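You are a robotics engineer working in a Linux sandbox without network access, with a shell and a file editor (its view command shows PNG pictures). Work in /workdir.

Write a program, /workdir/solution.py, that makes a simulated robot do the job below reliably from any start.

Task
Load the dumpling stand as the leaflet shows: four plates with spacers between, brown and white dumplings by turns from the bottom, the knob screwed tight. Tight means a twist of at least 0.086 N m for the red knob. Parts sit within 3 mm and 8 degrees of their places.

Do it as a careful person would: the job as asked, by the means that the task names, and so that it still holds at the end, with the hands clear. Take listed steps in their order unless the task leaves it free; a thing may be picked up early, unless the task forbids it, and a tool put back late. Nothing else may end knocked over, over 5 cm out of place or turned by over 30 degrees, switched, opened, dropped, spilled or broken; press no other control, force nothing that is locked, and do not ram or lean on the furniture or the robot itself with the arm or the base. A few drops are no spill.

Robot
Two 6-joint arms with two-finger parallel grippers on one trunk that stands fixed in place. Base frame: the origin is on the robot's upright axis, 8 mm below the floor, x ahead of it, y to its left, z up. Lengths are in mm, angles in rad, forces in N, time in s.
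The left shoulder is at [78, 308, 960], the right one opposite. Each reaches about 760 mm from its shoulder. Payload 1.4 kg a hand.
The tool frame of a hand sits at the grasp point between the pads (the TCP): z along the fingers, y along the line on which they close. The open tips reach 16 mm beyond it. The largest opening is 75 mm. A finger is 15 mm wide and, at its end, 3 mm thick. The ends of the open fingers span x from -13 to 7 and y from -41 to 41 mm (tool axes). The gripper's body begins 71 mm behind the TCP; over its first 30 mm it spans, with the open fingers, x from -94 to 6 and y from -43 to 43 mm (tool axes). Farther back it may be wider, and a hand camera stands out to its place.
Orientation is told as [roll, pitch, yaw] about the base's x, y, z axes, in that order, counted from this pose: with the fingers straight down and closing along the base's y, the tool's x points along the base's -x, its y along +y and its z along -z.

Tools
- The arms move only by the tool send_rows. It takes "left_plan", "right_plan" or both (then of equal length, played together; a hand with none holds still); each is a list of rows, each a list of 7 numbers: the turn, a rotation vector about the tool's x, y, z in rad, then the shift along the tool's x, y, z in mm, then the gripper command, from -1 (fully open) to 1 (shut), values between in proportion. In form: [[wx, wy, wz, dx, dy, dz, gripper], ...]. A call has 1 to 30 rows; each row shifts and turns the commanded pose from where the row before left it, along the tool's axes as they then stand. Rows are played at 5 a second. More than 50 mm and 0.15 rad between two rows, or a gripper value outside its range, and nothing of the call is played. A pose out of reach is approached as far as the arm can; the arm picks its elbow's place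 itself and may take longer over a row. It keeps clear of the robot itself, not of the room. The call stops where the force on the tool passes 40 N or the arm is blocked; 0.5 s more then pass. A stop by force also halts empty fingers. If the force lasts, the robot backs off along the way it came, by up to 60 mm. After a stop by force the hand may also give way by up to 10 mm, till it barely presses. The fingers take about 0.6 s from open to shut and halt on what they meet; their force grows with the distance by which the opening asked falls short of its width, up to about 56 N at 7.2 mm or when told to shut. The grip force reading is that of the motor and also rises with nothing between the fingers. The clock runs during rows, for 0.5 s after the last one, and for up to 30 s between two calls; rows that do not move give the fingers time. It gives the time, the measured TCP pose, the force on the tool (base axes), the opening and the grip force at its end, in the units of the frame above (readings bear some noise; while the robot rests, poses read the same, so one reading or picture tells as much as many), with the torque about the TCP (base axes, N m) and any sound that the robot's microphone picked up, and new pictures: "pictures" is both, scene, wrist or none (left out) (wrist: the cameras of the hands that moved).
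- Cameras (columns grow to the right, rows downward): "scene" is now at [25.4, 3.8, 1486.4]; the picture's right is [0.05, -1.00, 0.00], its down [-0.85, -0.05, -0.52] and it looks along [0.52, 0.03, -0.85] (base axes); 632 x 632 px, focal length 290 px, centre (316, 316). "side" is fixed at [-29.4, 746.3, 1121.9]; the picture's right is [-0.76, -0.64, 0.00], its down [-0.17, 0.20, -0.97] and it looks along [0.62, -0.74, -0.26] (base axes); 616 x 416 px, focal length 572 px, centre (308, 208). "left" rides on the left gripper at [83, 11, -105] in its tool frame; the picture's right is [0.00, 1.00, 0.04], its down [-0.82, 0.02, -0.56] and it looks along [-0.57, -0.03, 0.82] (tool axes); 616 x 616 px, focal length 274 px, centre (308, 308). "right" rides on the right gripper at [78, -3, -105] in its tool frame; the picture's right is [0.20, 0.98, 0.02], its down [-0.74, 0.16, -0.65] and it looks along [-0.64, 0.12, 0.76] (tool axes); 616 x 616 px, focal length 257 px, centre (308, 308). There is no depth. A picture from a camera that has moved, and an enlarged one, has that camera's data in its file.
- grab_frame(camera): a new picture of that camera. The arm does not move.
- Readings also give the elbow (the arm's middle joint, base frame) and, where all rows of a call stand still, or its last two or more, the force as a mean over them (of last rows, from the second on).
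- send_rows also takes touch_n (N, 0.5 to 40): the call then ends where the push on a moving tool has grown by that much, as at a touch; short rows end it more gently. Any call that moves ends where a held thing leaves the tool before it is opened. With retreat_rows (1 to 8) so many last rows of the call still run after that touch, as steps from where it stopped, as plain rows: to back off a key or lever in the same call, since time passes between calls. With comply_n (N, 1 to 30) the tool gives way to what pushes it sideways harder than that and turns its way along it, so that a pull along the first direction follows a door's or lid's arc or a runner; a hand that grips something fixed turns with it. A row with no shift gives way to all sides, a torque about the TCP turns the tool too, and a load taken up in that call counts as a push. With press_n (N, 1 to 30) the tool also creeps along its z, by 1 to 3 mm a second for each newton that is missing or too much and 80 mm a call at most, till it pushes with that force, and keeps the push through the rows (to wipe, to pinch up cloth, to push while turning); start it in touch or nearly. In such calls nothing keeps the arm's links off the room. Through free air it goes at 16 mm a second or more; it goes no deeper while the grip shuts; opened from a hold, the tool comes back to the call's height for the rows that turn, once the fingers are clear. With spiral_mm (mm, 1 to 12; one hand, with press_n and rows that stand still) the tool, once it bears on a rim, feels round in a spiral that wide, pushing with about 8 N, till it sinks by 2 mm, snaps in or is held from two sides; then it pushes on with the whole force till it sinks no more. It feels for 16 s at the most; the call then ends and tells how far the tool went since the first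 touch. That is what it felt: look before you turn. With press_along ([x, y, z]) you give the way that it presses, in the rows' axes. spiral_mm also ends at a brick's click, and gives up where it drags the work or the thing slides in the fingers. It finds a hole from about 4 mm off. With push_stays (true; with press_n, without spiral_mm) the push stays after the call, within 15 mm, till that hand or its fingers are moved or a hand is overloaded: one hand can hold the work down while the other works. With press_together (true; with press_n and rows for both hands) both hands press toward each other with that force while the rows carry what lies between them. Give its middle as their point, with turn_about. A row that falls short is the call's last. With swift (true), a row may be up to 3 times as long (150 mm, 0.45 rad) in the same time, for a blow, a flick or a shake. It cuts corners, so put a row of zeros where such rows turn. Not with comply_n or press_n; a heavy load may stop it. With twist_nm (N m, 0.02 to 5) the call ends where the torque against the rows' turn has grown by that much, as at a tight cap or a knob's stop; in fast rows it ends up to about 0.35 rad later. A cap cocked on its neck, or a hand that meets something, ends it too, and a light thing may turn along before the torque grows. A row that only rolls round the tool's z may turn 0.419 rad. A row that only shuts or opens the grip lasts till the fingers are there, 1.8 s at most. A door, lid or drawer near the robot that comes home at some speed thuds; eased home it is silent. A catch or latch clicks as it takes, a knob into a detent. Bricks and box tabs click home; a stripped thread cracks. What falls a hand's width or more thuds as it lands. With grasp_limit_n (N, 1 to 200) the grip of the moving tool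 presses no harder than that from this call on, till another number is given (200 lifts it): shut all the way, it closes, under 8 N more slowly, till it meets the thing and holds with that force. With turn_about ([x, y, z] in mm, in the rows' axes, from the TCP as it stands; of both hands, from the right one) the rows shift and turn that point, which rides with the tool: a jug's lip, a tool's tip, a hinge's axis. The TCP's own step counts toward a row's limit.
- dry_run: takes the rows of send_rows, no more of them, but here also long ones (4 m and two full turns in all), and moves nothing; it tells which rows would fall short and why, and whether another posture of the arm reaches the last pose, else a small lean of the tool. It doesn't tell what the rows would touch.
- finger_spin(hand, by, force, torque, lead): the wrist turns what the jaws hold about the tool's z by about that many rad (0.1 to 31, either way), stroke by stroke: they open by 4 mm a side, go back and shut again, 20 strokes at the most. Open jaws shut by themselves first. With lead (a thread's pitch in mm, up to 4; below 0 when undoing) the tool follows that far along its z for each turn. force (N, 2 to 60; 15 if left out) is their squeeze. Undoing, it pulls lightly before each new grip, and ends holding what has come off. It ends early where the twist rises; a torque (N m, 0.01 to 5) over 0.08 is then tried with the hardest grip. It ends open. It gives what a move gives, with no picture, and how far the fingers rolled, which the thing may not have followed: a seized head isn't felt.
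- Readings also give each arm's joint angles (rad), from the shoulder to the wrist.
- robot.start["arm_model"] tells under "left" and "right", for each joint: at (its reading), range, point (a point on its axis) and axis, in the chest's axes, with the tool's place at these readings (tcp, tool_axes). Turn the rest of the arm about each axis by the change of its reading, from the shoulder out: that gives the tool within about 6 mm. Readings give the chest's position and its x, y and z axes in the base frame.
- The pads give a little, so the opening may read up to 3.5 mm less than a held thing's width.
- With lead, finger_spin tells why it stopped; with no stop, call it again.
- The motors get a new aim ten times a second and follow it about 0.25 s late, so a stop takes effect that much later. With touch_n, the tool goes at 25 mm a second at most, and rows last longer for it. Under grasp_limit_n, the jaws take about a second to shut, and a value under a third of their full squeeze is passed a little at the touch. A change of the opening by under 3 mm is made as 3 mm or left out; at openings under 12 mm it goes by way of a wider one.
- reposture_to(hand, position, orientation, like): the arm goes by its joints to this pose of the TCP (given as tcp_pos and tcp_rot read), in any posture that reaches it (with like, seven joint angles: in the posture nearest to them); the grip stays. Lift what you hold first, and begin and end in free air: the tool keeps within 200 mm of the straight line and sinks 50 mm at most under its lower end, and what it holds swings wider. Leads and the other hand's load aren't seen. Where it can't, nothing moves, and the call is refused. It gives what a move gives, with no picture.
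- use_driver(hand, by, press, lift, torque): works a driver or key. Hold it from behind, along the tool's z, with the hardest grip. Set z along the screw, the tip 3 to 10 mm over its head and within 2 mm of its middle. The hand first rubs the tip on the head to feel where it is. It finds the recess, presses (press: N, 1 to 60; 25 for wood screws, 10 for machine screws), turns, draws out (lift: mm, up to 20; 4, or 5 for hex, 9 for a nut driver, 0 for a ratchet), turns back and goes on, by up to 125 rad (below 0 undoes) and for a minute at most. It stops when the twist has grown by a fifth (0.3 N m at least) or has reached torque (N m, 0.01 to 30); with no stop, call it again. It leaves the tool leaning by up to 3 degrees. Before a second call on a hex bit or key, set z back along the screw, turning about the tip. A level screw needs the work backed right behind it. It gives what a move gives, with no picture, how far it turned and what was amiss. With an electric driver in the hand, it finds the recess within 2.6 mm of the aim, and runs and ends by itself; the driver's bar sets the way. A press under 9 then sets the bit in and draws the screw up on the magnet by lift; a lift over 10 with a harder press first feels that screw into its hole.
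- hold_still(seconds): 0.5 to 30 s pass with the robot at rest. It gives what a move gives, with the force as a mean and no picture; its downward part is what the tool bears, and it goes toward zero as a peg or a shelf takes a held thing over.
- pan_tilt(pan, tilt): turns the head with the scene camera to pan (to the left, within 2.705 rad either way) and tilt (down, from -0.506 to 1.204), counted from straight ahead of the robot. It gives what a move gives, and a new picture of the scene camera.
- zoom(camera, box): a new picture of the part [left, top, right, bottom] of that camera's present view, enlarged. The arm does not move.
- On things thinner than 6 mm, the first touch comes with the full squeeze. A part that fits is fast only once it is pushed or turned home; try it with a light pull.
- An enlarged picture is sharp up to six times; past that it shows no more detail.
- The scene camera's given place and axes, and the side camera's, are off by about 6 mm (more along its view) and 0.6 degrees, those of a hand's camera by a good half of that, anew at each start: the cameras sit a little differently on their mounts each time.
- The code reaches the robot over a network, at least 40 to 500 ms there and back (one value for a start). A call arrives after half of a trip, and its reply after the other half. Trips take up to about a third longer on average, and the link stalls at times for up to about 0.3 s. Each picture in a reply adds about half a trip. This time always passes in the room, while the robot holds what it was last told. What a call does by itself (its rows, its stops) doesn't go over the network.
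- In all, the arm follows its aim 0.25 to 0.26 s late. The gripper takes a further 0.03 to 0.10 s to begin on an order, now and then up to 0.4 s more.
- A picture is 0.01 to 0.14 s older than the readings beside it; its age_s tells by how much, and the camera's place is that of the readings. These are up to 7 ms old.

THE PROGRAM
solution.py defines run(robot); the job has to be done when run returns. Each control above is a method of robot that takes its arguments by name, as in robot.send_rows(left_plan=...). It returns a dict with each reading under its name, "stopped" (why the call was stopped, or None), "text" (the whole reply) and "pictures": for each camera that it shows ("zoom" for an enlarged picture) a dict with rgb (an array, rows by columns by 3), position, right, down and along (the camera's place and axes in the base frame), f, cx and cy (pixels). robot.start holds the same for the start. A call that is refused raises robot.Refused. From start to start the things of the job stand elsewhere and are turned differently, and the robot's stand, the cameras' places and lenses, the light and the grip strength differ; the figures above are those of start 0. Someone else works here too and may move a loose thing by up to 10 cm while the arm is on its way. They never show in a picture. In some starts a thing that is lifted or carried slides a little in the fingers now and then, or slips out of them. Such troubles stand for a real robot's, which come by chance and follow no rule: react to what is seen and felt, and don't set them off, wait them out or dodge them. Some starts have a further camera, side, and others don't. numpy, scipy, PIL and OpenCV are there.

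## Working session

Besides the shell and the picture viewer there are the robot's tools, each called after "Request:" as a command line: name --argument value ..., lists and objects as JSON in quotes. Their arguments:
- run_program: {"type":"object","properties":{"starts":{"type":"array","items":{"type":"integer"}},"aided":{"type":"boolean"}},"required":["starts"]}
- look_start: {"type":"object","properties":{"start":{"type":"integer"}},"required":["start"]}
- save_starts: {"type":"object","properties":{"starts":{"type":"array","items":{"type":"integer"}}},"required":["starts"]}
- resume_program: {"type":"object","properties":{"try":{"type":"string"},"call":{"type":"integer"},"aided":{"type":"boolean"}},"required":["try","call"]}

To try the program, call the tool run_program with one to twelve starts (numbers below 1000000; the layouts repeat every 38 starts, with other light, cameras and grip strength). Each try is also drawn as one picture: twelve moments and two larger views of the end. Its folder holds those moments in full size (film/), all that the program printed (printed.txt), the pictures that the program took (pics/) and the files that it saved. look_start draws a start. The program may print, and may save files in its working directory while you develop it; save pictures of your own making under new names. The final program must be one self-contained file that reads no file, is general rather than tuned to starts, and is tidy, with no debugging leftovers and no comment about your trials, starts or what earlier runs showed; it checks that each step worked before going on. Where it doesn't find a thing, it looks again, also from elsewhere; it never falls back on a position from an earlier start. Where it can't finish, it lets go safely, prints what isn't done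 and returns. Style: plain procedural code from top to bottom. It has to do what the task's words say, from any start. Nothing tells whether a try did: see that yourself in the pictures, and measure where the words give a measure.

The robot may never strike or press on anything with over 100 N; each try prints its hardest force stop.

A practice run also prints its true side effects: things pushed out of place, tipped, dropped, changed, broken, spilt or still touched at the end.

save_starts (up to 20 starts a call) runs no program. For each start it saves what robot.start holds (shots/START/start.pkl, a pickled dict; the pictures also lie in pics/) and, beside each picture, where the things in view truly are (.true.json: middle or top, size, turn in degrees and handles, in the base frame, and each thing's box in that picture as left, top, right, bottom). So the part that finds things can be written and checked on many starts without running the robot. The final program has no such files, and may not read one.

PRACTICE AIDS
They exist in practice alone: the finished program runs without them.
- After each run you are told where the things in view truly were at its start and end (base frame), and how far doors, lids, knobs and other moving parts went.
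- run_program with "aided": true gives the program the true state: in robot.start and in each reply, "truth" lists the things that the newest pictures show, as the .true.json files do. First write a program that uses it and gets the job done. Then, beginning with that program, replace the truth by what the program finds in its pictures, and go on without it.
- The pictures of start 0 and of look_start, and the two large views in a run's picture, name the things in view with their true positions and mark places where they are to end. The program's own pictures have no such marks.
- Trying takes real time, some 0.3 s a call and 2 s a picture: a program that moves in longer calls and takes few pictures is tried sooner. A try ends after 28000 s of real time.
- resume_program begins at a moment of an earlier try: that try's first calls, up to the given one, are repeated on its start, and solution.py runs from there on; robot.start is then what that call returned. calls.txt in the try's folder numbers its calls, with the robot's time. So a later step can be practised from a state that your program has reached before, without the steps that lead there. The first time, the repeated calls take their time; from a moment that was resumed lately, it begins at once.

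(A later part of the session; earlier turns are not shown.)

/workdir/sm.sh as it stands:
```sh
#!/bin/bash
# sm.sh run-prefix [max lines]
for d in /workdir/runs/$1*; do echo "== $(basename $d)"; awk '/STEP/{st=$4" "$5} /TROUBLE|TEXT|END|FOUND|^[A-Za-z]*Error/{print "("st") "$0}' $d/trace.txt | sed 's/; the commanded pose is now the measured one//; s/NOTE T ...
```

Request:
run_program --starts '[0,1,2,3,4,5,6,9,13,15,17,18]' --aided true

```text
start 0: the program ran to its end; ended at 1955 s after 1100 calls; force stops 0; side effects: none; picture: runs/017_start0/film.png
truly, at the start (base frame, mm): stand foot middle [646.0, -34.0, 850.0], turned 178.0 degrees; steamer plate middle [676.0, 138.0, 767.0], turned -137.0 degrees; brown dumpling middle [570.0, -389.0, 777.0], turned -153.0 degrees; brown dumpling middle [514.0, -378.0, 777.0], turned 159.0 degrees; brown dumpling middle [438.0, -342.0, 777.0], turned 162.0 degrees; black spacer middle [520.0, 57.0, 766.0], turned 19.0 degrees; steamer plate middle [721.0, 285.0, 767.0], turned 97.0 degrees; white dumpling middle [597.0, -245.0, 777.0], turned -151.0 degrees; white dumpling middle [527.0, -228.0, 777.0], turned -138.0 degrees; white dumpling middle [478.0, -204.0, 777.0], turned -9.0 degrees; black spacer middle [495.0, 7.0, 766.0], turned -2.0 degrees; steamer plate middle [520.0, 166.0, 767.0], turned 74.0 degrees; brown dumpling middle [586.0, -299.0, 777.0], turned -153.0 degrees; brown dumpling middle [522.0, -306.0, 777.0], turned -134.0 degrees; brown dumpling middle [463.0, -268.0, 777.0], turned 32.0 degrees; black spacer middle [501.0, -55.0, 766.0], turned 27.0 degrees
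truly, at the end (base frame, mm): stand foot middle [630.0, -5.0, 850.0], turned 132.0 degrees; steamer plate middle [629.0, -5.0, 829.0], turned 74.0 degrees; brown dumpling middle [600.0, -30.0, 882.0], turned -118.0 degrees; brown dumpling middle [620.0, 31.0, 793.0], turned 162.0 degrees; brown dumpling middle [666.0, -14.0, 793.0], turned 30.0 degrees; black spacer middle [630.0, -6.0, 896.0], turned -71.0 degrees; steamer plate middle [630.0, -6.0, 918.0], turned -163.0 degrees; white dumpling middle [617.0, 29.0, 927.0], turned -173.0 degrees; white dumpling middle [620.0, 32.0, 838.0], turned -169.0 degrees; white dumpling middle [601.0, -32.0, 838.0], turned -9.0 degrees; black spacer middle [630.0, -5.0, 851.0], turned -54.0 degrees; steamer plate middle [630.0, -5.0, 873.0], turned -50.0 degrees; brown dumpling middle [622.0, 31.0, 882.0], turned 173.0 degrees; brown dumpling middle [603.0, -34.0, 793.0], turned -130.0 degrees; brown dumpling middle [666.0, -18.0, 882.0], turned -123.0 degrees; black spacer middle [630.0, -5.0, 806.0], turned -29.0 degrees

start 1: the program ran to its end; ended at 1582 s after 951 calls; force stops 0; side effects: none; picture: runs/017_start1/film.png
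truly, at the start (base frame, mm): stand foot middle [526.0, 123.0, 845.0], turned -94.0 degrees; steamer plate middle [543.0, 274.0, 760.0], turned 68.0 degrees; brown dumpling middle [559.0, -248.0, 770.0], turned 108.0 degrees; brown dumpling middle [514.0, -272.0, 770.0], turned 69.0 degrees; brown dumpling middle [439.0, -274.0, 770.0], turned -62.0 degrees; black spacer middle [411.0, 139.0, 759.0], turned -2.0 degrees; steamer plate middle [549.0, 441.0, 760.0], turned -148.0 degrees; white dumpling middle [568.0, -130.0, 770.0], turned 152.0 degrees; white dumpling middle [496.0, -123.0, 770.0], turned -76.0 degrees; white dumpling middle [442.0, -148.0, 770.0], turned -79.0 degrees; black spacer middle [405.0, 89.0, 759.0], turned 153.0 degrees; steamer plate middle [392.0, 272.0, 760.0], turned -178.0 degrees; brown dumpling middle [561.0, -188.0, 770.0], turned -134.0 degrees; brown dumpling middle [495.0, -196.0, 770.0], turned 145.0 degrees; brown dumpling middle [450.0, -211.0, 770.0], turned -108.0 degrees; black spacer middle [403.0, 28.0, 759.0], turned 63.0 degrees
truly, at the end (base frame, mm): stand foot middle [527.0, 123.0, 845.0], turned -95.0 degrees; steamer plate middle [527.0, 123.0, 823.0], turned -112.0 degrees; brown dumpling middle [489.0, 137.0, 787.0], turned 98.0 degrees; brown dumpling middle [534.0, 83.0, 787.0], turned 115.0 degrees; brown dumpling middle [558.0, 147.0, 787.0], turned -178.0 degrees; black spacer middle [527.0, 123.0, 846.0], turned -86.0 degrees; steamer plate middle [527.0, 124.0, 869.0], turned 6.0 degrees; white dumpling middle [490.0, 138.0, 924.0], turned 163.0 degrees; white dumpling middle [559.0, 147.0, 924.0], turned 169.0 degrees; white dumpling middle [559.0, 148.0, 833.0], turned 172.0 degrees; black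 spacer middle [527.0, 124.0, 892.0], turned 111.0 degrees; steamer plate middle [527.0, 123.0, 777.0], turned 11.0 degrees; brown dumpling middle [530.0, 86.0, 879.0], turned -100.0 degrees; brown dumpling middle [558.0, 147.0, 879.0], turned 40.0 degrees; brown dumpling middle [490.0, 140.0, 879.0], turned -108.0 degrees; black spacer middle [527.0, 124.0, 800.0], turned 42.0 degrees

start 2: the program ran to its end; ended at 1043 s after 506 calls; force stops 0; side effects: none; picture: runs/017_start2/film.png
truly, at the start (base frame, mm): stand foot middle [441.0, -99.0, 836.0], turned -100.0 degrees; steamer plate middle [520.0, 76.0, 753.0], turned -120.0 degrees; brown dumpling middle [478.0, -453.0, 763.0], turned -51.0 degrees; brown dumpling middle [411.0, -462.0, 763.0], turned 123.0 degrees; brown dumpling middle [346.0, -452.0, 763.0], turned 135.0 degrees; black spacer middle [356.0, -38.0, 752.0], turned 4.0 degrees; steamer plate middle [520.0, 223.0, 753.0], turned -82.0 degrees; white dumpling middle [496.0, -305.0, 763.0], turned 73.0 degrees; white dumpling middle [418.0, -303.0, 763.0], turned -58.0 degrees; white dumpling middle [358.0, -300.0, 763.0], turned -122.0 degrees; black spacer middle [362.0, -99.0, 752.0], turned 55.0 degrees; steamer plate middle [366.0, 78.0, 753.0], turned -134.0 degrees; brown dumpling middle [501.0, -384.0, 763.0], turned 81.0 degrees; brown dumpling middle [425.0, -370.0, 763.0], turned -171.0 degrees; brown dumpling middle [365.0, -370.0, 763.0], turned -109.0 degrees; black spacer middle [368.0, -153.0, 752.0], turned 26.0 degrees
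truly, at the end (base frame, mm): stand foot middle [441.0, -99.0, 836.0], turned -100.0 degrees; steamer plate middle [441.0, -100.0, 815.0], turned 115.0 degrees; brown dumpling middle [409.0, -78.0, 780.0], turned -19.0 degrees; brown dumpling middle [476.0, -81.0, 780.0], turned 40.0 degrees; brown dumpling middle [409.0, -79.0, 870.0], turned -175.0 degrees; black spacer middle [441.0, -98.0, 793.0], turned 14.0 degrees; steamer plate middle [440.0, -99.0, 860.0], turned 117.0 degrees; white dumpling middle [438.0, -138.0, 825.0], turned 136.0 degrees; white dumpling middle [476.0, -83.0, 825.0], turned -174.0 degrees; white dumpling middle [358.0, -300.0, 763.0], turned -122.0 degrees; black spacer middle [362.0, -99.0, 752.0], turned 55.0 degrees; steamer plate middle [441.0, -100.0, 771.0], turned 117.0 degrees; brown dumpling middle [476.0, -81.0, 870.0], turned -41.0 degrees; brown dumpling middle [439.0, -139.0, 780.0], turned -107.0 degrees; brown dumpling middle [438.0, -138.0, 869.0], turned -11.0 degrees; black spacer middle [441.0, -99.0, 838.0], turned -5.0 degrees
Stopped, as no spacer can be reached. Not done: black spacer, steel plate, white dumpling, white dumpling, white dumpling, red knob.

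start 3: the program ran to its end; ended at 1344 s after 730 calls; force stops 0; side effects: stand dumpling broken; picture: runs/017_start3/film.png
truly, at the start (base frame, mm): stand foot middle [574.0, 96.0, 842.0], turned -89.0 degrees; steamer plate middle [621.0, 251.0, 759.0], turned -27.0 degrees; brown dumpling middle [452.0, -69.0, 769.0], turned -175.0 degrees; brown dumpling middle [527.0, -76.0, 769.0], turned 7.0 degrees; brown dumpling middle [572.0, -54.0, 769.0], turned -66.0 degrees; black spacer middle [457.0, 132.0, 758.0], turned -126.0 degrees; steamer plate middle [616.0, 400.0, 759.0], turned 75.0 degrees; white dumpling middle [470.0, -216.0, 769.0], turned -13.0 degrees; white dumpling middle [525.0, -211.0, 769.0], turned 117.0 degrees; white dumpling middle [603.0, -185.0, 769.0], turned 131.0 degrees; black spacer middle [466.0, 69.0, 758.0], turned -91.0 degrees; steamer plate middle [456.0, 242.0, 759.0], turned -168.0 degrees; brown dumpling middle [451.0, -135.0, 769.0], turned 117.0 degrees; brown dumpling middle [534.0, -149.0, 769.0], turned 70.0 degrees; brown dumpling middle [598.0, -135.0, 769.0], turned 171.0 degrees; black spacer middle [457.0, 20.0, 758.0], turned -124.0 degrees
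truly, at the end (base frame, mm): stand foot middle [574.0, 86.0, 842.0], turned -78.0 degrees; steamer plate middle [574.0, 86.0, 821.0], turned -117.0 degrees; brown dumpling middle [580.0, 48.0, 786.0], turned -162.0 degrees; brown dumpling middle [539.0, 101.0, 786.0], turned -21.0 degrees; brown dumpling middle [539.0, 100.0, 875.0], turned -66.0 degrees; black spacer middle [575.0, 87.0, 888.0], turned -116.0 degrees; steamer plate middle [574.0, 86.0, 910.0], turned -113.0 degrees; white dumpling middle [577.0, 46.0, 830.0], turned 15.0 degrees; white dumpling middle [539.0, 103.0, 830.0], turned 135.0 degrees; white dumpling middle [538.0, 101.0, 919.0], turned 177.0 degrees; black spacer middle [575.0, 87.0, 843.0], turned -112.0 degrees; steamer plate middle [575.0, 86.0, 866.0], turned 7.0 degrees; brown dumpling middle [604.0, 109.0, 786.0], turned -11.0 degrees; brown dumpling middle [605.0, 110.0, 875.0], turned -38.0 degrees; brown dumpling middle [578.0, 48.0, 875.0], turned -126.0 degrees; black spacer middle [575.0, 87.0, 799.0], turned -142.0 degrees
Stopped, as no dumpling can be reached. Not done: white dumpling, red knob.

start 4: the program ran to its end; ended at 1424 s after 881 calls; force stops 0; side effects: none; picture: runs/017_start4/film.png
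truly, at the start (base frame, mm): stand foot middle [517.0, -38.0, 841.0], turned -88.0 degrees; steamer plate middle [588.0, 99.0, 760.0], turned -69.0 degrees; brown dumpling middle [487.0, -393.0, 770.0], turned -87.0 degrees; brown dumpling middle [423.0, -403.0, 770.0], turned -164.0 degrees; brown dumpling middle [369.0, -387.0, 770.0], turned -63.0 degrees; black spacer middle [412.0, 27.0, 759.0], turned 0.0 degrees; steamer plate middle [627.0, 254.0, 760.0], turned 6.0 degrees; white dumpling middle [498.0, -256.0, 770.0], turned 72.0 degrees; white dumpling middle [443.0, -242.0, 770.0], turned -16.0 degrees; white dumpling middle [364.0, -246.0, 770.0], turned -124.0 degrees; black spacer middle [408.0, -45.0, 759.0], turned -162.0 degrees; steamer plate middle [426.0, 148.0, 760.0], turned -53.0 degrees; brown dumpling middle [498.0, -339.0, 770.0], turned 143.0 degrees; brown dumpling middle [446.0, -326.0, 770.0], turned -45.0 degrees; brown dumpling middle [381.0, -322.0, 770.0], turned 32.0 degrees; black spacer middle [392.0, -99.0, 759.0], turned -22.0 degrees
truly, at the end (base frame, mm): stand foot middle [518.0, -23.0, 841.0], turned -104.0 degrees; steamer plate middle [518.0, -24.0, 864.0], turned 99.0 degrees; brown dumpling middle [554.0, -20.0, 873.0], turned 150.0 degrees; brown dumpling middle [555.0, -16.0, 786.0], turned 94.0 degrees; brown dumpling middle [505.0, -59.0, 873.0], turned 10.0 degrees; black spacer middle [519.0, -23.0, 799.0], turned -45.0 degrees; steamer plate middle [518.0, -24.0, 821.0], turned -141.0 degrees; white dumpling middle [555.0, -17.0, 917.0], turned -71.0 degrees; white dumpling middle [555.0, -17.0, 830.0], turned -146.0 degrees; white dumpling middle [506.0, -62.0, 917.0], turned -124.0 degrees; black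 spacer middle [518.0, -23.0, 886.0], turned -164.0 degrees; steamer plate middle [518.0, -23.0, 908.0], turned 103.0 degrees; brown dumpling middle [492.0, 4.0, 786.0], turned 145.0 degrees; brown dumpling middle [507.0, -61.0, 786.0], turned -14.0 degrees; brown dumpling middle [494.0, 4.0, 873.0], turned 60.0 degrees; black spacer middle [519.0, -23.0, 842.0], turned -57.0 degrees

start 5: the program ran to its end; ended at 1587 s after 881 calls; force stops 0; side effects: none; picture: runs/017_start5/film.png
truly, at the start (base frame, mm): stand foot middle [534.0, 130.0, 845.0], turned -160.0 degrees; steamer plate middle [563.0, 328.0, 765.0], turned -11.0 degrees; brown dumpling middle [598.0, -237.0, 775.0], turned 37.0 degrees; brown dumpling middle [548.0, -256.0, 775.0], turned 43.0 degrees; brown dumpling middle [478.0, -242.0, 775.0], turned 83.0 degrees; black spacer middle [416.0, 182.0, 764.0], turned 36.0 degrees; steamer plate middle [533.0, 469.0, 765.0], turned 174.0 degrees; white dumpling middle [603.0, -97.0, 775.0], turned 151.0 degrees; white dumpling middle [531.0, -94.0, 775.0], turned -60.0 degrees; white dumpling middle [474.0, -104.0, 775.0], turned 131.0 degrees; black spacer middle [442.0, 130.0, 764.0], turned -129.0 degrees; steamer plate middle [400.0, 308.0, 765.0], turned -128.0 degrees; brown dumpling middle [616.0, -177.0, 775.0], turned 174.0 degrees; brown dumpling middle [546.0, -176.0, 775.0], turned -178.0 degrees; brown dumpling middle [464.0, -179.0, 775.0], turned -31.0 degrees; black spacer middle [447.0, 62.0, 764.0], turned -180.0 degrees
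truly, at the end (base frame, mm): stand foot middle [529.0, 134.0, 845.0], turned -172.0 degrees; steamer plate middle [529.0, 134.0, 910.0], turned -125.0 degrees; brown dumpling middle [498.0, 154.0, 791.0], turned 22.0 degrees; brown dumpling middle [564.0, 150.0, 876.0], turned -69.0 degrees; brown dumpling middle [562.0, 152.0, 791.0], turned -28.0 degrees; black spacer middle [530.0, 135.0, 803.0], turned 17.0 degrees; steamer plate middle [529.0, 134.0, 825.0], turned -6.0 degrees; white dumpling middle [563.0, 150.0, 834.0], turned 22.0 degrees; white dumpling middle [498.0, 153.0, 919.0], turned -114.0 degrees; white dumpling middle [526.0, 97.0, 834.0], turned 151.0 degrees; black spacer middle [530.0, 134.0, 846.0], turned -159.0 degrees; steamer plate middle [530.0, 134.0, 868.0], turned 114.0 degrees; brown dumpling middle [499.0, 155.0, 876.0], turned 171.0 degrees; brown dumpling middle [525.0, 97.0, 876.0], turned -149.0 degrees; brown dumpling middle [527.0, 97.0, 791.0], turned 0.0 degrees; black spacer middle [530.0, 134.0, 889.0], turned 160.0 degrees

start 6: the program ran to its end; ended at 1305 s after 534 calls; force stops 0; side effects: none; picture: runs/017_start6/film.png
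truly, at the start (base frame, mm): stand foot middle [427.0, -101.0, 841.0], turned -111.0 degrees; steamer plate middle [484.0, 66.0, 761.0], turned 81.0 degrees; brown dumpling middle [454.0, -468.0, 771.0], turned -15.0 degrees; brown dumpling middle [396.0, -485.0, 771.0], turned -121.0 degrees; brown dumpling middle [341.0, -468.0, 771.0], turned 132.0 degrees; black spacer middle [334.0, -45.0, 760.0], turned 152.0 degrees; steamer plate middle [491.0, 214.0, 761.0], turned -113.0 degrees; white dumpling middle [479.0, -351.0, 771.0], turned 120.0 degrees; white dumpling middle [400.0, -344.0, 771.0], turned 132.0 degrees; white dumpling middle [332.0, -330.0, 771.0], turned 24.0 degrees; black spacer middle [332.0, -114.0, 760.0], turned -42.0 degrees; steamer plate middle [334.0, 74.0, 761.0], turned 41.0 degrees; brown dumpling middle [460.0, -417.0, 771.0], turned 155.0 degrees; brown dumpling middle [411.0, -406.0, 771.0], turned -12.0 degrees; brown dumpling middle [330.0, -409.0, 771.0], turned 171.0 degrees; black spacer middle [336.0, -161.0, 760.0], turned -7.0 degrees
truly, at the end (base frame, mm): stand foot middle [466.0, -133.0, 841.0], turned -114.0 degrees; steamer plate middle [465.0, -134.0, 778.0], turned -8.0 degrees; brown dumpling middle [454.0, -468.0, 771.0], turned -15.0 degrees; brown dumpling middle [500.0, -119.0, 787.0], turned 142.0 degrees; brown dumpling middle [461.0, -171.0, 787.0], turned -132.0 degrees; black spacer middle [466.0, -133.0, 800.0], turned 101.0 degrees; steamer plate middle [295.0, -132.0, 770.0], turned -52.0 degrees; white dumpling middle [460.0, -171.0, 830.0], turned -177.0 degrees; white dumpling middle [499.0, -118.0, 830.0], turned 18.0 degrees; white dumpling middle [332.0, -330.0, 771.0], turned 24.0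 degrees; black spacer middle [281.0, -103.0, 760.0], turned -156.0 degrees; steamer plate middle [334.0, 74.0, 761.0], turned 41.0 degrees; brown dumpling middle [460.0, -417.0, 771.0], turned 155.0 degrees; brown dumpling middle [435.0, -110.0, 787.0], turned -4.0 degrees; brown dumpling middle [330.0, -409.0, 771.0], turned 171.0 degrees; black spacer middle [282.0, -154.0, 760.0], turned -50.0 degrees
Stopped, as no further black spacer is to be seen. Not done: black spacer, steel plate, brown dumpling, brown dumpling, brown dumpling, black spacer, steel plate, white dumpling, white dumpling, white dumpling, red knob.

start 9: the program ran to its end; ended at 1690 s after 847 calls; force stops 0; side effects: none; picture: runs/017_start9/film.png
truly, at the start (base frame, mm): stand foot middle [538.0, -32.0, 841.0], turned -112.0 degrees; steamer plate middle [598.0, 114.0, 758.0], turned 76.0 degrees; brown dumpling middle [415.0, -216.0, 768.0], turned 82.0 degrees; brown dumpling middle [492.0, -206.0, 768.0], turned -39.0 degrees; brown dumpling middle [554.0, -221.0, 768.0], turned -141.0 degrees; black spacer middle [438.0, 16.0, 757.0], turned -146.0 degrees; steamer plate middle [598.0, 263.0, 758.0], turned -156.0 degrees; white dumpling middle [398.0, -326.0, 768.0], turned -59.0 degrees; white dumpling middle [466.0, -347.0, 768.0], turned -143.0 degrees; white dumpling middle [516.0, -356.0, 768.0], turned -175.0 degrees; black spacer middle [430.0, -52.0, 757.0], turned -152.0 degrees; steamer plate middle [435.0, 128.0, 758.0], turned 119.0 degrees; brown dumpling middle [399.0, -278.0, 768.0], turned 125.0 degrees; brown dumpling middle [476.0, -275.0, 768.0], turned -137.0 degrees; brown dumpling middle [546.0, -283.0, 768.0], turned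 -9.0 degrees; black spacer middle [427.0, -97.0, 757.0], turned -59.0 degrees
truly, at the end (base frame, mm): stand foot middle [534.0, -29.0, 841.0], turned -124.0 degrees; steamer plate middle [534.0, -29.0, 864.0], turned -138.0 degrees; brown dumpling middle [525.0, -68.0, 784.0], turned 113.0 degrees; brown dumpling middle [505.0, -3.0, 784.0], turned -59.0 degrees; brown dumpling middle [572.0, -21.0, 873.0], turned 100.0 degrees; black spacer middle [535.0, -29.0, 797.0], turned -173.0 degrees; steamer plate middle [534.0, -30.0, 909.0], turned -15.0 degrees; white dumpling middle [525.0, -67.0, 918.0], turned -18.0 degrees; white dumpling middle [507.0, -1.0, 829.0], turned -138.0 degrees; white dumpling middle [507.0, -4.0, 918.0], turned -168.0 degrees; black spacer middle [535.0, -29.0, 842.0], turned -174.0 degrees; steamer plate middle [534.0, -30.0, 775.0], turned -14.0 degrees; brown dumpling middle [521.0, -66.0, 873.0], turned -156.0 degrees; brown dumpling middle [571.0, -19.0, 784.0], turned 89.0 degrees; brown dumpling middle [508.0, 0.0, 873.0], turned -7.0 degrees; black spacer middle [535.0, -29.0, 886.0], turned -78.0 degrees

start 13: the program ran to its end; ended at 1550 s after 907 calls; force stops 0; side effects: none; picture: runs/017_start13/film.png
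truly, at the start (base frame, mm): stand foot middle [565.0, -111.0, 843.0], turned -9.0 degrees; steamer plate middle [630.0, 83.0, 760.0], turned 122.0 degrees; brown dumpling middle [554.0, -428.0, 771.0], turned -126.0 degrees; brown dumpling middle [491.0, -422.0, 771.0], turned -16.0 degrees; brown dumpling middle [431.0, -437.0, 771.0], turned -147.0 degrees; black spacer middle [475.0, -42.0, 759.0], turned -178.0 degrees; steamer plate middle [663.0, 227.0, 760.0], turned 122.0 degrees; white dumpling middle [563.0, -304.0, 771.0], turned -29.0 degrees; white dumpling middle [497.0, -304.0, 771.0], turned -124.0 degrees; white dumpling middle [419.0, -303.0, 771.0], turned 17.0 degrees; black spacer middle [467.0, -74.0, 759.0], turned 134.0 degrees; steamer plate middle [471.0, 86.0, 760.0], turned -12.0 degrees; brown dumpling middle [554.0, -364.0, 771.0], turned 136.0 degrees; brown dumpling middle [495.0, -361.0, 771.0], turned 26.0 degrees; brown dumpling middle [431.0, -349.0, 771.0], turned 160.0 degrees; black spacer middle [454.0, -134.0, 759.0], turned -58.0 degrees
truly, at the end (base frame, mm): stand foot middle [559.0, -108.0, 843.0], turned -18.0 degrees; steamer plate middle [559.0, -107.0, 823.0], turned -28.0 degrees; brown dumpling middle [539.0, -74.0, 877.0], turned -141.0 degrees; brown dumpling middle [597.0, -104.0, 787.0], turned -132.0 degrees; brown dumpling middle [534.0, -78.0, 787.0], turned -139.0 degrees; black spacer middle [559.0, -108.0, 845.0], turned 167.0 degrees; steamer plate middle [559.0, -108.0, 912.0], turned -25.0 degrees; white dumpling middle [536.0, -76.0, 921.0], turned -37.0 degrees; white dumpling middle [541.0, -141.0, 832.0], turned -99.0 degrees; white dumpling middle [596.0, -104.0, 921.0], turned -106.0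 degrees; black spacer middle [559.0, -107.0, 800.0], turned 109.0 degrees; steamer plate middle [559.0, -108.0, 778.0], turned -144.0 degrees; brown dumpling middle [596.0, -109.0, 877.0], turned -18.0 degrees; brown dumpling middle [544.0, -143.0, 787.0], turned 81.0 degrees; brown dumpling middle [540.0, -141.0, 877.0], turned -129.0 degrees; black spacer middle [559.0, -108.0, 890.0], turned -29.0 degrees

start 15: the program ran to its end; ended at 1574 s after 911 calls; force stops 0; side effects: stand dumpling broken; picture: runs/017_start15/film.png
truly, at the start (base frame, mm): stand foot middle [594.0, -73.0, 846.0], turned 86.0 degrees; steamer plate middle [620.0, 110.0, 765.0], turned -101.0 degrees; brown dumpling middle [638.0, -412.0, 776.0], turned -132.0 degrees; brown dumpling middle [572.0, -405.0, 776.0], turned -171.0 degrees; brown dumpling middle [514.0, -425.0, 776.0], turned -148.0 degrees; black spacer middle [473.0, -22.0, 764.0], turned 22.0 degrees; steamer plate middle [594.0, 281.0, 765.0], turned -157.0 degrees; white dumpling middle [634.0, -277.0, 776.0], turned -130.0 degrees; white dumpling middle [574.0, -282.0, 776.0], turned -109.0 degrees; white dumpling middle [507.0, -286.0, 776.0], turned 101.0 degrees; black spacer middle [493.0, -79.0, 764.0], turned -67.0 degrees; steamer plate middle [466.0, 114.0, 765.0], turned -71.0 degrees; brown dumpling middle [620.0, -346.0, 776.0], turned -22.0 degrees; brown dumpling middle [573.0, -340.0, 776.0], turned -86.0 degrees; brown dumpling middle [505.0, -339.0, 776.0], turned -112.0 degrees; black spacer middle [493.0, -130.0, 764.0], turned 1.0 degrees
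truly, at the end (base frame, mm): stand foot middle [594.0, -71.0, 846.0], turned 81.0 degrees; steamer plate middle [594.0, -71.0, 869.0], turned 108.0 degrees; brown dumpling middle [588.0, -108.0, 791.0], turned -58.0 degrees; brown dumpling middle [564.0, -48.0, 791.0], turned -159.0 degrees; brown dumpling middle [628.0, -59.0, 878.0], turned 109.0 degrees; black spacer middle [594.0, -70.0, 804.0], turned 13.0 degrees; steamer plate middle [594.0, -71.0, 912.0], turned 110.0 degrees; white dumpling middle [585.0, -109.0, 921.0], turned -103.0 degrees; white dumpling middle [567.0, -44.0, 835.0], turned -112.0 degrees; white dumpling middle [627.0, -59.0, 921.0], turned -17.0 degrees; black spacer middle [594.0, -71.0, 847.0], turned -73.0 degrees; steamer plate middle [594.0, -71.0, 826.0], turned 106.0 degrees; brown dumpling middle [586.0, -109.0, 878.0], turned 23.0 degrees; brown dumpling middle [629.0, -57.0, 791.0], turned 159.0 degrees; brown dumpling middle [566.0, -47.0, 878.0], turned -110.0 degrees; black spacer middle [594.0, -71.0, 890.0], turned -30.0 degrees

start 17: the program ran to its end; ended at 1513 s after 834 calls; force stops 0; side effects: none; picture: runs/017_start17/film.png
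truly, at the start (base frame, mm): stand foot middle [445.0, -35.0, 851.0], turned -97.0 degrees; steamer plate middle [531.0, 143.0, 767.0], turned -17.0 degrees; brown dumpling middle [420.0, -389.0, 777.0], turned 137.0 degrees; brown dumpling middle [353.0, -378.0, 777.0], turned 32.0 degrees; brown dumpling middle [272.0, -356.0, 777.0], turned 129.0 degrees; black spacer middle [360.0, 76.0, 766.0], turned -171.0 degrees; steamer plate middle [569.0, 316.0, 767.0], turned 18.0 degrees; white dumpling middle [447.0, -234.0, 777.0], turned 12.0 degrees; white dumpling middle [389.0, -231.0, 777.0], turned -149.0 degrees; white dumpling middle [310.0, -231.0, 777.0], turned 145.0 degrees; black spacer middle [342.0, 0.0, 766.0], turned -32.0 degrees; steamer plate middle [384.0, 174.0, 767.0], turned 160.0 degrees; brown dumpling middle [451.0, -318.0, 777.0], turned -95.0 degrees; brown dumpling middle [352.0, -296.0, 777.0], turned -74.0 degrees; brown dumpling middle [301.0, -293.0, 777.0], turned 147.0 degrees; black spacer middle [340.0, -60.0, 766.0], turned 19.0 degrees
truly, at the end (base frame, mm): stand foot middle [443.0, -34.0, 851.0], turned -104.0 degrees; steamer plate middle [442.0, -33.0, 875.0], turned -129.0 degrees; brown dumpling middle [478.0, -17.0, 794.0], turned 11.0 degrees; brown dumpling middle [411.0, -13.0, 794.0], turned 79.0 degrees; brown dumpling middle [436.0, -72.0, 884.0], turned -85.0 degrees; black spacer middle [443.0, -33.0, 807.0], turned -165.0 degrees; steamer plate middle [443.0, -35.0, 785.0], turned -124.0 degrees; white dumpling middle [437.0, -73.0, 839.0], turned 11.0 degrees; white dumpling middle [412.0, -12.0, 839.0], turned -122.0 degrees; white dumpling middle [435.0, -75.0, 930.0], turned 117.0 degrees; black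 spacer middle [443.0, -33.0, 898.0], turned -87.0 degrees; steamer plate middle [443.0, -34.0, 920.0], turned -13.0 degrees; brown dumpling middle [441.0, -74.0, 794.0], turned -8.0 degrees; brown dumpling middle [478.0, -20.0, 884.0], turned 104.0 degrees; brown dumpling middle [410.0, -8.0, 884.0], turned 72.0 degrees; black spacer middle [443.0, -34.0, 852.0], turned -8.0 degrees

start 18: the program ran to its end; ended at 1658 s after 995 calls; force stops 0; side effects: stand dumpling broken; picture: runs/017_start18/film.png
truly, at the start (base frame, mm): stand foot middle [604.0, -78.0, 852.0], turned -176.0 degrees; steamer plate middle [627.0, 82.0, 767.0], turned 83.0 degrees; brown dumpling middle [447.0, -222.0, 778.0], turned 144.0 degrees; brown dumpling middle [495.0, -213.0, 778.0], turned -31.0 degrees; brown dumpling middle [566.0, -217.0, 778.0], turned -164.0 degrees; black spacer middle [456.0, -9.0, 766.0], turned 34.0 degrees; steamer plate middle [646.0, 251.0, 767.0], turned -147.0 degrees; white dumpling middle [457.0, -341.0, 778.0], turned 67.0 degrees; white dumpling middle [520.0, -331.0, 778.0], turned 11.0 degrees; white dumpling middle [569.0, -331.0, 778.0], turned -67.0 degrees; black spacer middle [469.0, -78.0, 766.0], turned -165.0 degrees; steamer plate middle [469.0, 109.0, 767.0], turned 124.0 degrees; brown dumpling middle [423.0, -279.0, 778.0], turned 100.0 degrees; brown dumpling middle [497.0, -276.0, 778.0], turned -137.0 degrees; brown dumpling middle [572.0, -279.0, 778.0], turned -158.0 degrees; black spacer middle [470.0, -117.0, 766.0], turned 158.0 degrees
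truly, at the end (base frame, mm): stand foot middle [573.0, -70.0, 852.0], turned 178.0 degrees; steamer plate middle [572.0, -71.0, 921.0], turned -19.0 degrees; brown dumpling middle [561.0, -108.0, 795.0], turned 155.0 degrees; brown dumpling middle [548.0, -39.0, 885.0], turned -33.0 degrees; brown dumpling middle [562.0, -106.0, 885.0], turned -159.0 degrees; black spacer middle [573.0, -70.0, 808.0], turned -13.0 degrees; steamer plate middle [573.0, -71.0, 876.0], turned 101.0 degrees; white dumpling middle [611.0, -63.0, 840.0], turned -43.0 degrees; white dumpling middle [610.0, -62.0, 931.0], turned -102.0 degrees; white dumpling middle [562.0, -106.0, 931.0], turned -41.0 degrees; black spacer middle [572.0, -71.0, 899.0], turned -149.0 degrees; steamer plate middle [573.0, -71.0, 785.0], turned -17.0 degrees; brown dumpling middle [610.0, -61.0, 795.0], turned -36.0 degrees; brown dumpling middle [609.0, -63.0, 885.0], turned 103.0 degrees; brown dumpling middle [547.0, -42.0, 795.0], turned -172.0 degrees; black spacer middle [573.0, -70.0, 853.0], turned 130.0 degrees
```

```bash
cd /workdir; ./sm.sh 017 14
```

```text
== 017_start0
(10 plate) [380 662s] TEXT send_rows ['stopped in row 5 (left hand): the held thing left the tool']
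(10 plate) [380 662s] ! the left arm was stopped: stopped in row 5 (left hand): the held thing left the tool 
(10 plate) [387 677s] FOUND pl0 0.36 [525. 157. 765.] lean 0.38 0.77
(15 plate) [584 1006s] TEXT send_rows ['stopped in row 6 (left hand): the held thing left the tool']
(15 plate) [584 1006s] ! the left arm was stopped: stopped in row 6 (left hand): the held thing left the tool 
(15 plate) [591 1022s] FOUND pl1 0.33 [717. 285. 765.] lean 0.14 0.70
(20 6) [847 1482s] ! the fingers did not get hold of the knob 
(20 []) [1100 1955s] END 20 cpu 149.13
== 017_start1
(20 []) [951 1582s] END 20 cpu 140.25
== 017_start13
(0 []) [6 8s] FOUND kn17 0.46 [ 427. -118.  751.] lean 80.08 1.00
(3 dumpling) [153 281s] TEXT send_rows ['stopped in row 6 (right hand): the held thing left the tool']
(3 dumpling) [153 281s] ! the right arm was stopped: stopped in row 6 (right hand): the held thing left the tool 
(3 dumpling) [160 297s] FOUND br8 0.43 [ 508. -370.  758.] lean 3.67 0.98
(20 []) [907 1550s] END 20 cpu 128.62
== 017_start15
(20 []) [911 1574s] END 20 cpu 122.22
== 017_start17
(20 4) [700 1236s] ! the fingers did not get hold of the knob 
(20 []) [834 1513s] END 20 cpu 128.29
== 017_start18
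(8 dumpling) [300 509s] ! the dumpling is not where it was 
(8 dumpling) [305 522s] FOUND wh15 0.40 [678.  78. 767.] lean 1.62 0.62
(8 dumpling) [305 522s] FOUND wh16 0.39 [697. 255. 767.] lean 1.81 0.62
(11 dumpling) [401 679s] FOUND wh16 0.75 [ 585. -406.  768.] lean 0.07 0.98
(18 dumpling) [635 1035s] ! the dumpling is not where it was 
(18 dumpling) [640 1047s] FOUND wh15 0.74 [ 588. -328.  768.] lean 0.86 0.99
(20 7) [801 1324s] ! the fingers did not get hold of the knob 
(19 knob) [830 1379s] ! the fingers did not get hold of the knob 
(19 knob) [832 1382s] TEXT send_rows ["right hand out of reach, approached as far as the arm can: row 3 (row 3: the arm can't take that pose from this
(19 knob) [832 1382s] ! the right arm fell short of its aim 
(20 []) [995 1658s] END 20 cpu 135.86
== 017_start2
(1 dumpling) [65 144s] FOUND wh15 0.71 [ 459. -262.  761.] lean 2.78 0.94
(14 spacer) [455 856s] ! no spacer can be reached 
(14 spacer) [462 882s] ! no spacer can be reached 
(14 spacer) [469 906s] ! no spacer can be reached 
(14 spacer) [476 932s] ! no spacer can be reached 
(14 spacer) [483 956s] ! no spacer can be reached 
(14 spacer) [490 981s] ! no spacer can be reached 
(14 spacer) [497 1006s] ! no spacer can be reached 
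(14 spacer) [504 1031s] ! no spacer can be reached 
(14 spacer) [506 1043s] END 14 cpu 81.05
== 017_start3
(4 spacer) [177 332s] ! the spacer is not where it was 
(4 spacer) [182 344s] FOUND sp19 0.58 [548. 172. 754.] lean 0.78 0.96
(7 dumpling) [280 512s] FOUND wh16 0.38 [660. 382. 761.] lean 2.20 0.61
(17 dumpling) [626 1072s] FOUND wh16 0.33 [ 773. -105.  764.] lean 124.52 0.59
(18 dumpling) [679 1164s] ! no dumpling can be reached 
(18 dumpling) [686 1188s] ! no dumpling can be reached 
(18 dumpling) [693 1212s] ! no dumpling can be reached 
(18 dumpling) [700 1236s] ! no dumpling can be reached 
(18 dumpling) [707 1260s] ! no dumpling can be reached 
(18 dumpling) [714 1284s] ! no dumpling can be reached 
(18 dumpling) [721 1308s] ! no dumpling can be reached 
(18 dumpling) [728 1332s] ! no dumpling can be reached 
(18 dumpling) [730 1344s] END 18 cpu 93.69
== 017_start4
(20 []) [881 1424s] END 20 cpu 123.35
== 017_start5
(0 []) [6 10s] FOUND kn17 0.52 [360.  90. 765.] lean 80.03 1.00
(20 []) [881 1587s] END 20 cpu 128.51
== 017_start6
(0 plate) [53 120s] ! the plate does not sit on the stand 
(0 plate) [58 132s] FOUND st4 0.43 [ 464. -126.  757.] lean 0.12 0.76
(0 plate) [81 215s] TEXT send_rows ['stopped in row 6 (left hand): the held thing left the tool']
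(0 plate) [81 215s] ! the left arm was stopped: stopped in row 6 (left hand): the held thing left the tool 
(0 plate) [88 230s] FOUND pl2 0.33 [477.  77. 764.] lean 0.22 0.79
(4 spacer) [254 569s] ! the fingers did not get hold of the spacer 
(4 spacer) [262 588s] FOUND sp18 0.55 [318. -50. 763.] lean 0.16 0.92
(9 spacer) [427 930s] ! no further black spacer is to be seen 
(9 spacer) [444 995s] ! no further black spacer is to be seen 
(9 spacer) [459 1046s] ! no further black spacer is to be seen 
(9 spacer) [474 1098s] ! no further black spacer is to be seen 
(9 spacer) [489 1149s] ! no further black spacer is to be seen 
(9 spacer) [504 1201s] ! no further black spacer is to be seen 
(9 spacer) [519 1253s] ! no further black spacer is to be seen 
== 017_start9
(8 dumpling) [284 582s] FOUND wh13 0.71 [ 523. -445.  763.] lean 1.96 0.94
(20 []) [847 1690s] END 20 cpu 123.46
```

```bash
cd /workdir && ls && wc -l src/*.py && cat mk.sh sm.sh tr.sh && ls runs | tail -20
```

```text
C0.pkl
C13.pkl
C4.pkl
C8.pkl
V4.pkl
an.py
ba1.py
base.py
cal1.py
cal2.py
cal3.py
dev.py
dims.py
ed.py
fake.py
fk.py
kin.py
mk.sh
mont.py
pics
runs
shots
sm.sh
solution.py
src
src_v1
src_v2
start0
t1.py
t10.py
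t2.py
t3.py
t4.py
t5.py
t6.py
t7.py
t8.py
t9.py
tr.sh
vis0.py
x1.py
  212 src/1_geometry.py
  172 src/2_model.py
  333 src/3_vision.py
  209 src/4_motion.py
  712 src/5_task.py
   59 src/9_dev.py
 1697 total
#!/bin/sh
cat /workdir/src/[1-9]_*.py "$@" > /workdir/solution.py
#!/bin/bash
# sm.sh run-prefix [max lines]
for d in /workdir/runs/$1*; do echo "== $(basename $d)"; awk '/STEP/{st=$4" "$5} /TROUBLE|TEXT|END|FOUND|^[A-Za-z]*Error/{print "("st") "$0}' $d/trace.txt | sed 's/; the commanded pose is now the measured one//; s/NOTE TROUBLE/!/' | cut -c1-${W:-150} | head -${2:-25}; done
#!/bin/bash
# tr.sh run from to [exclude-regex]
awk -v a=$2 -v b=$3 '{ if (match($0,/^\[[0-9]+/)) n=substr($0,2,RLENGTH-1)+0; if (n>=a && n<=b) print }' /workdir/runs/$1/trace.txt | grep -v -E "taken|joints allow|${4:-@@@}" | cut -c1-${W:-170}
011_start16
011_start19
011_start6
012_start13
013_start16
014_start16
015_start16
016_start16
017_start0
017_start1
017_start13
017_start15
017_start17
017_start18
017_start2
017_start3
017_start4
017_start5
017_start6
017_start9
```

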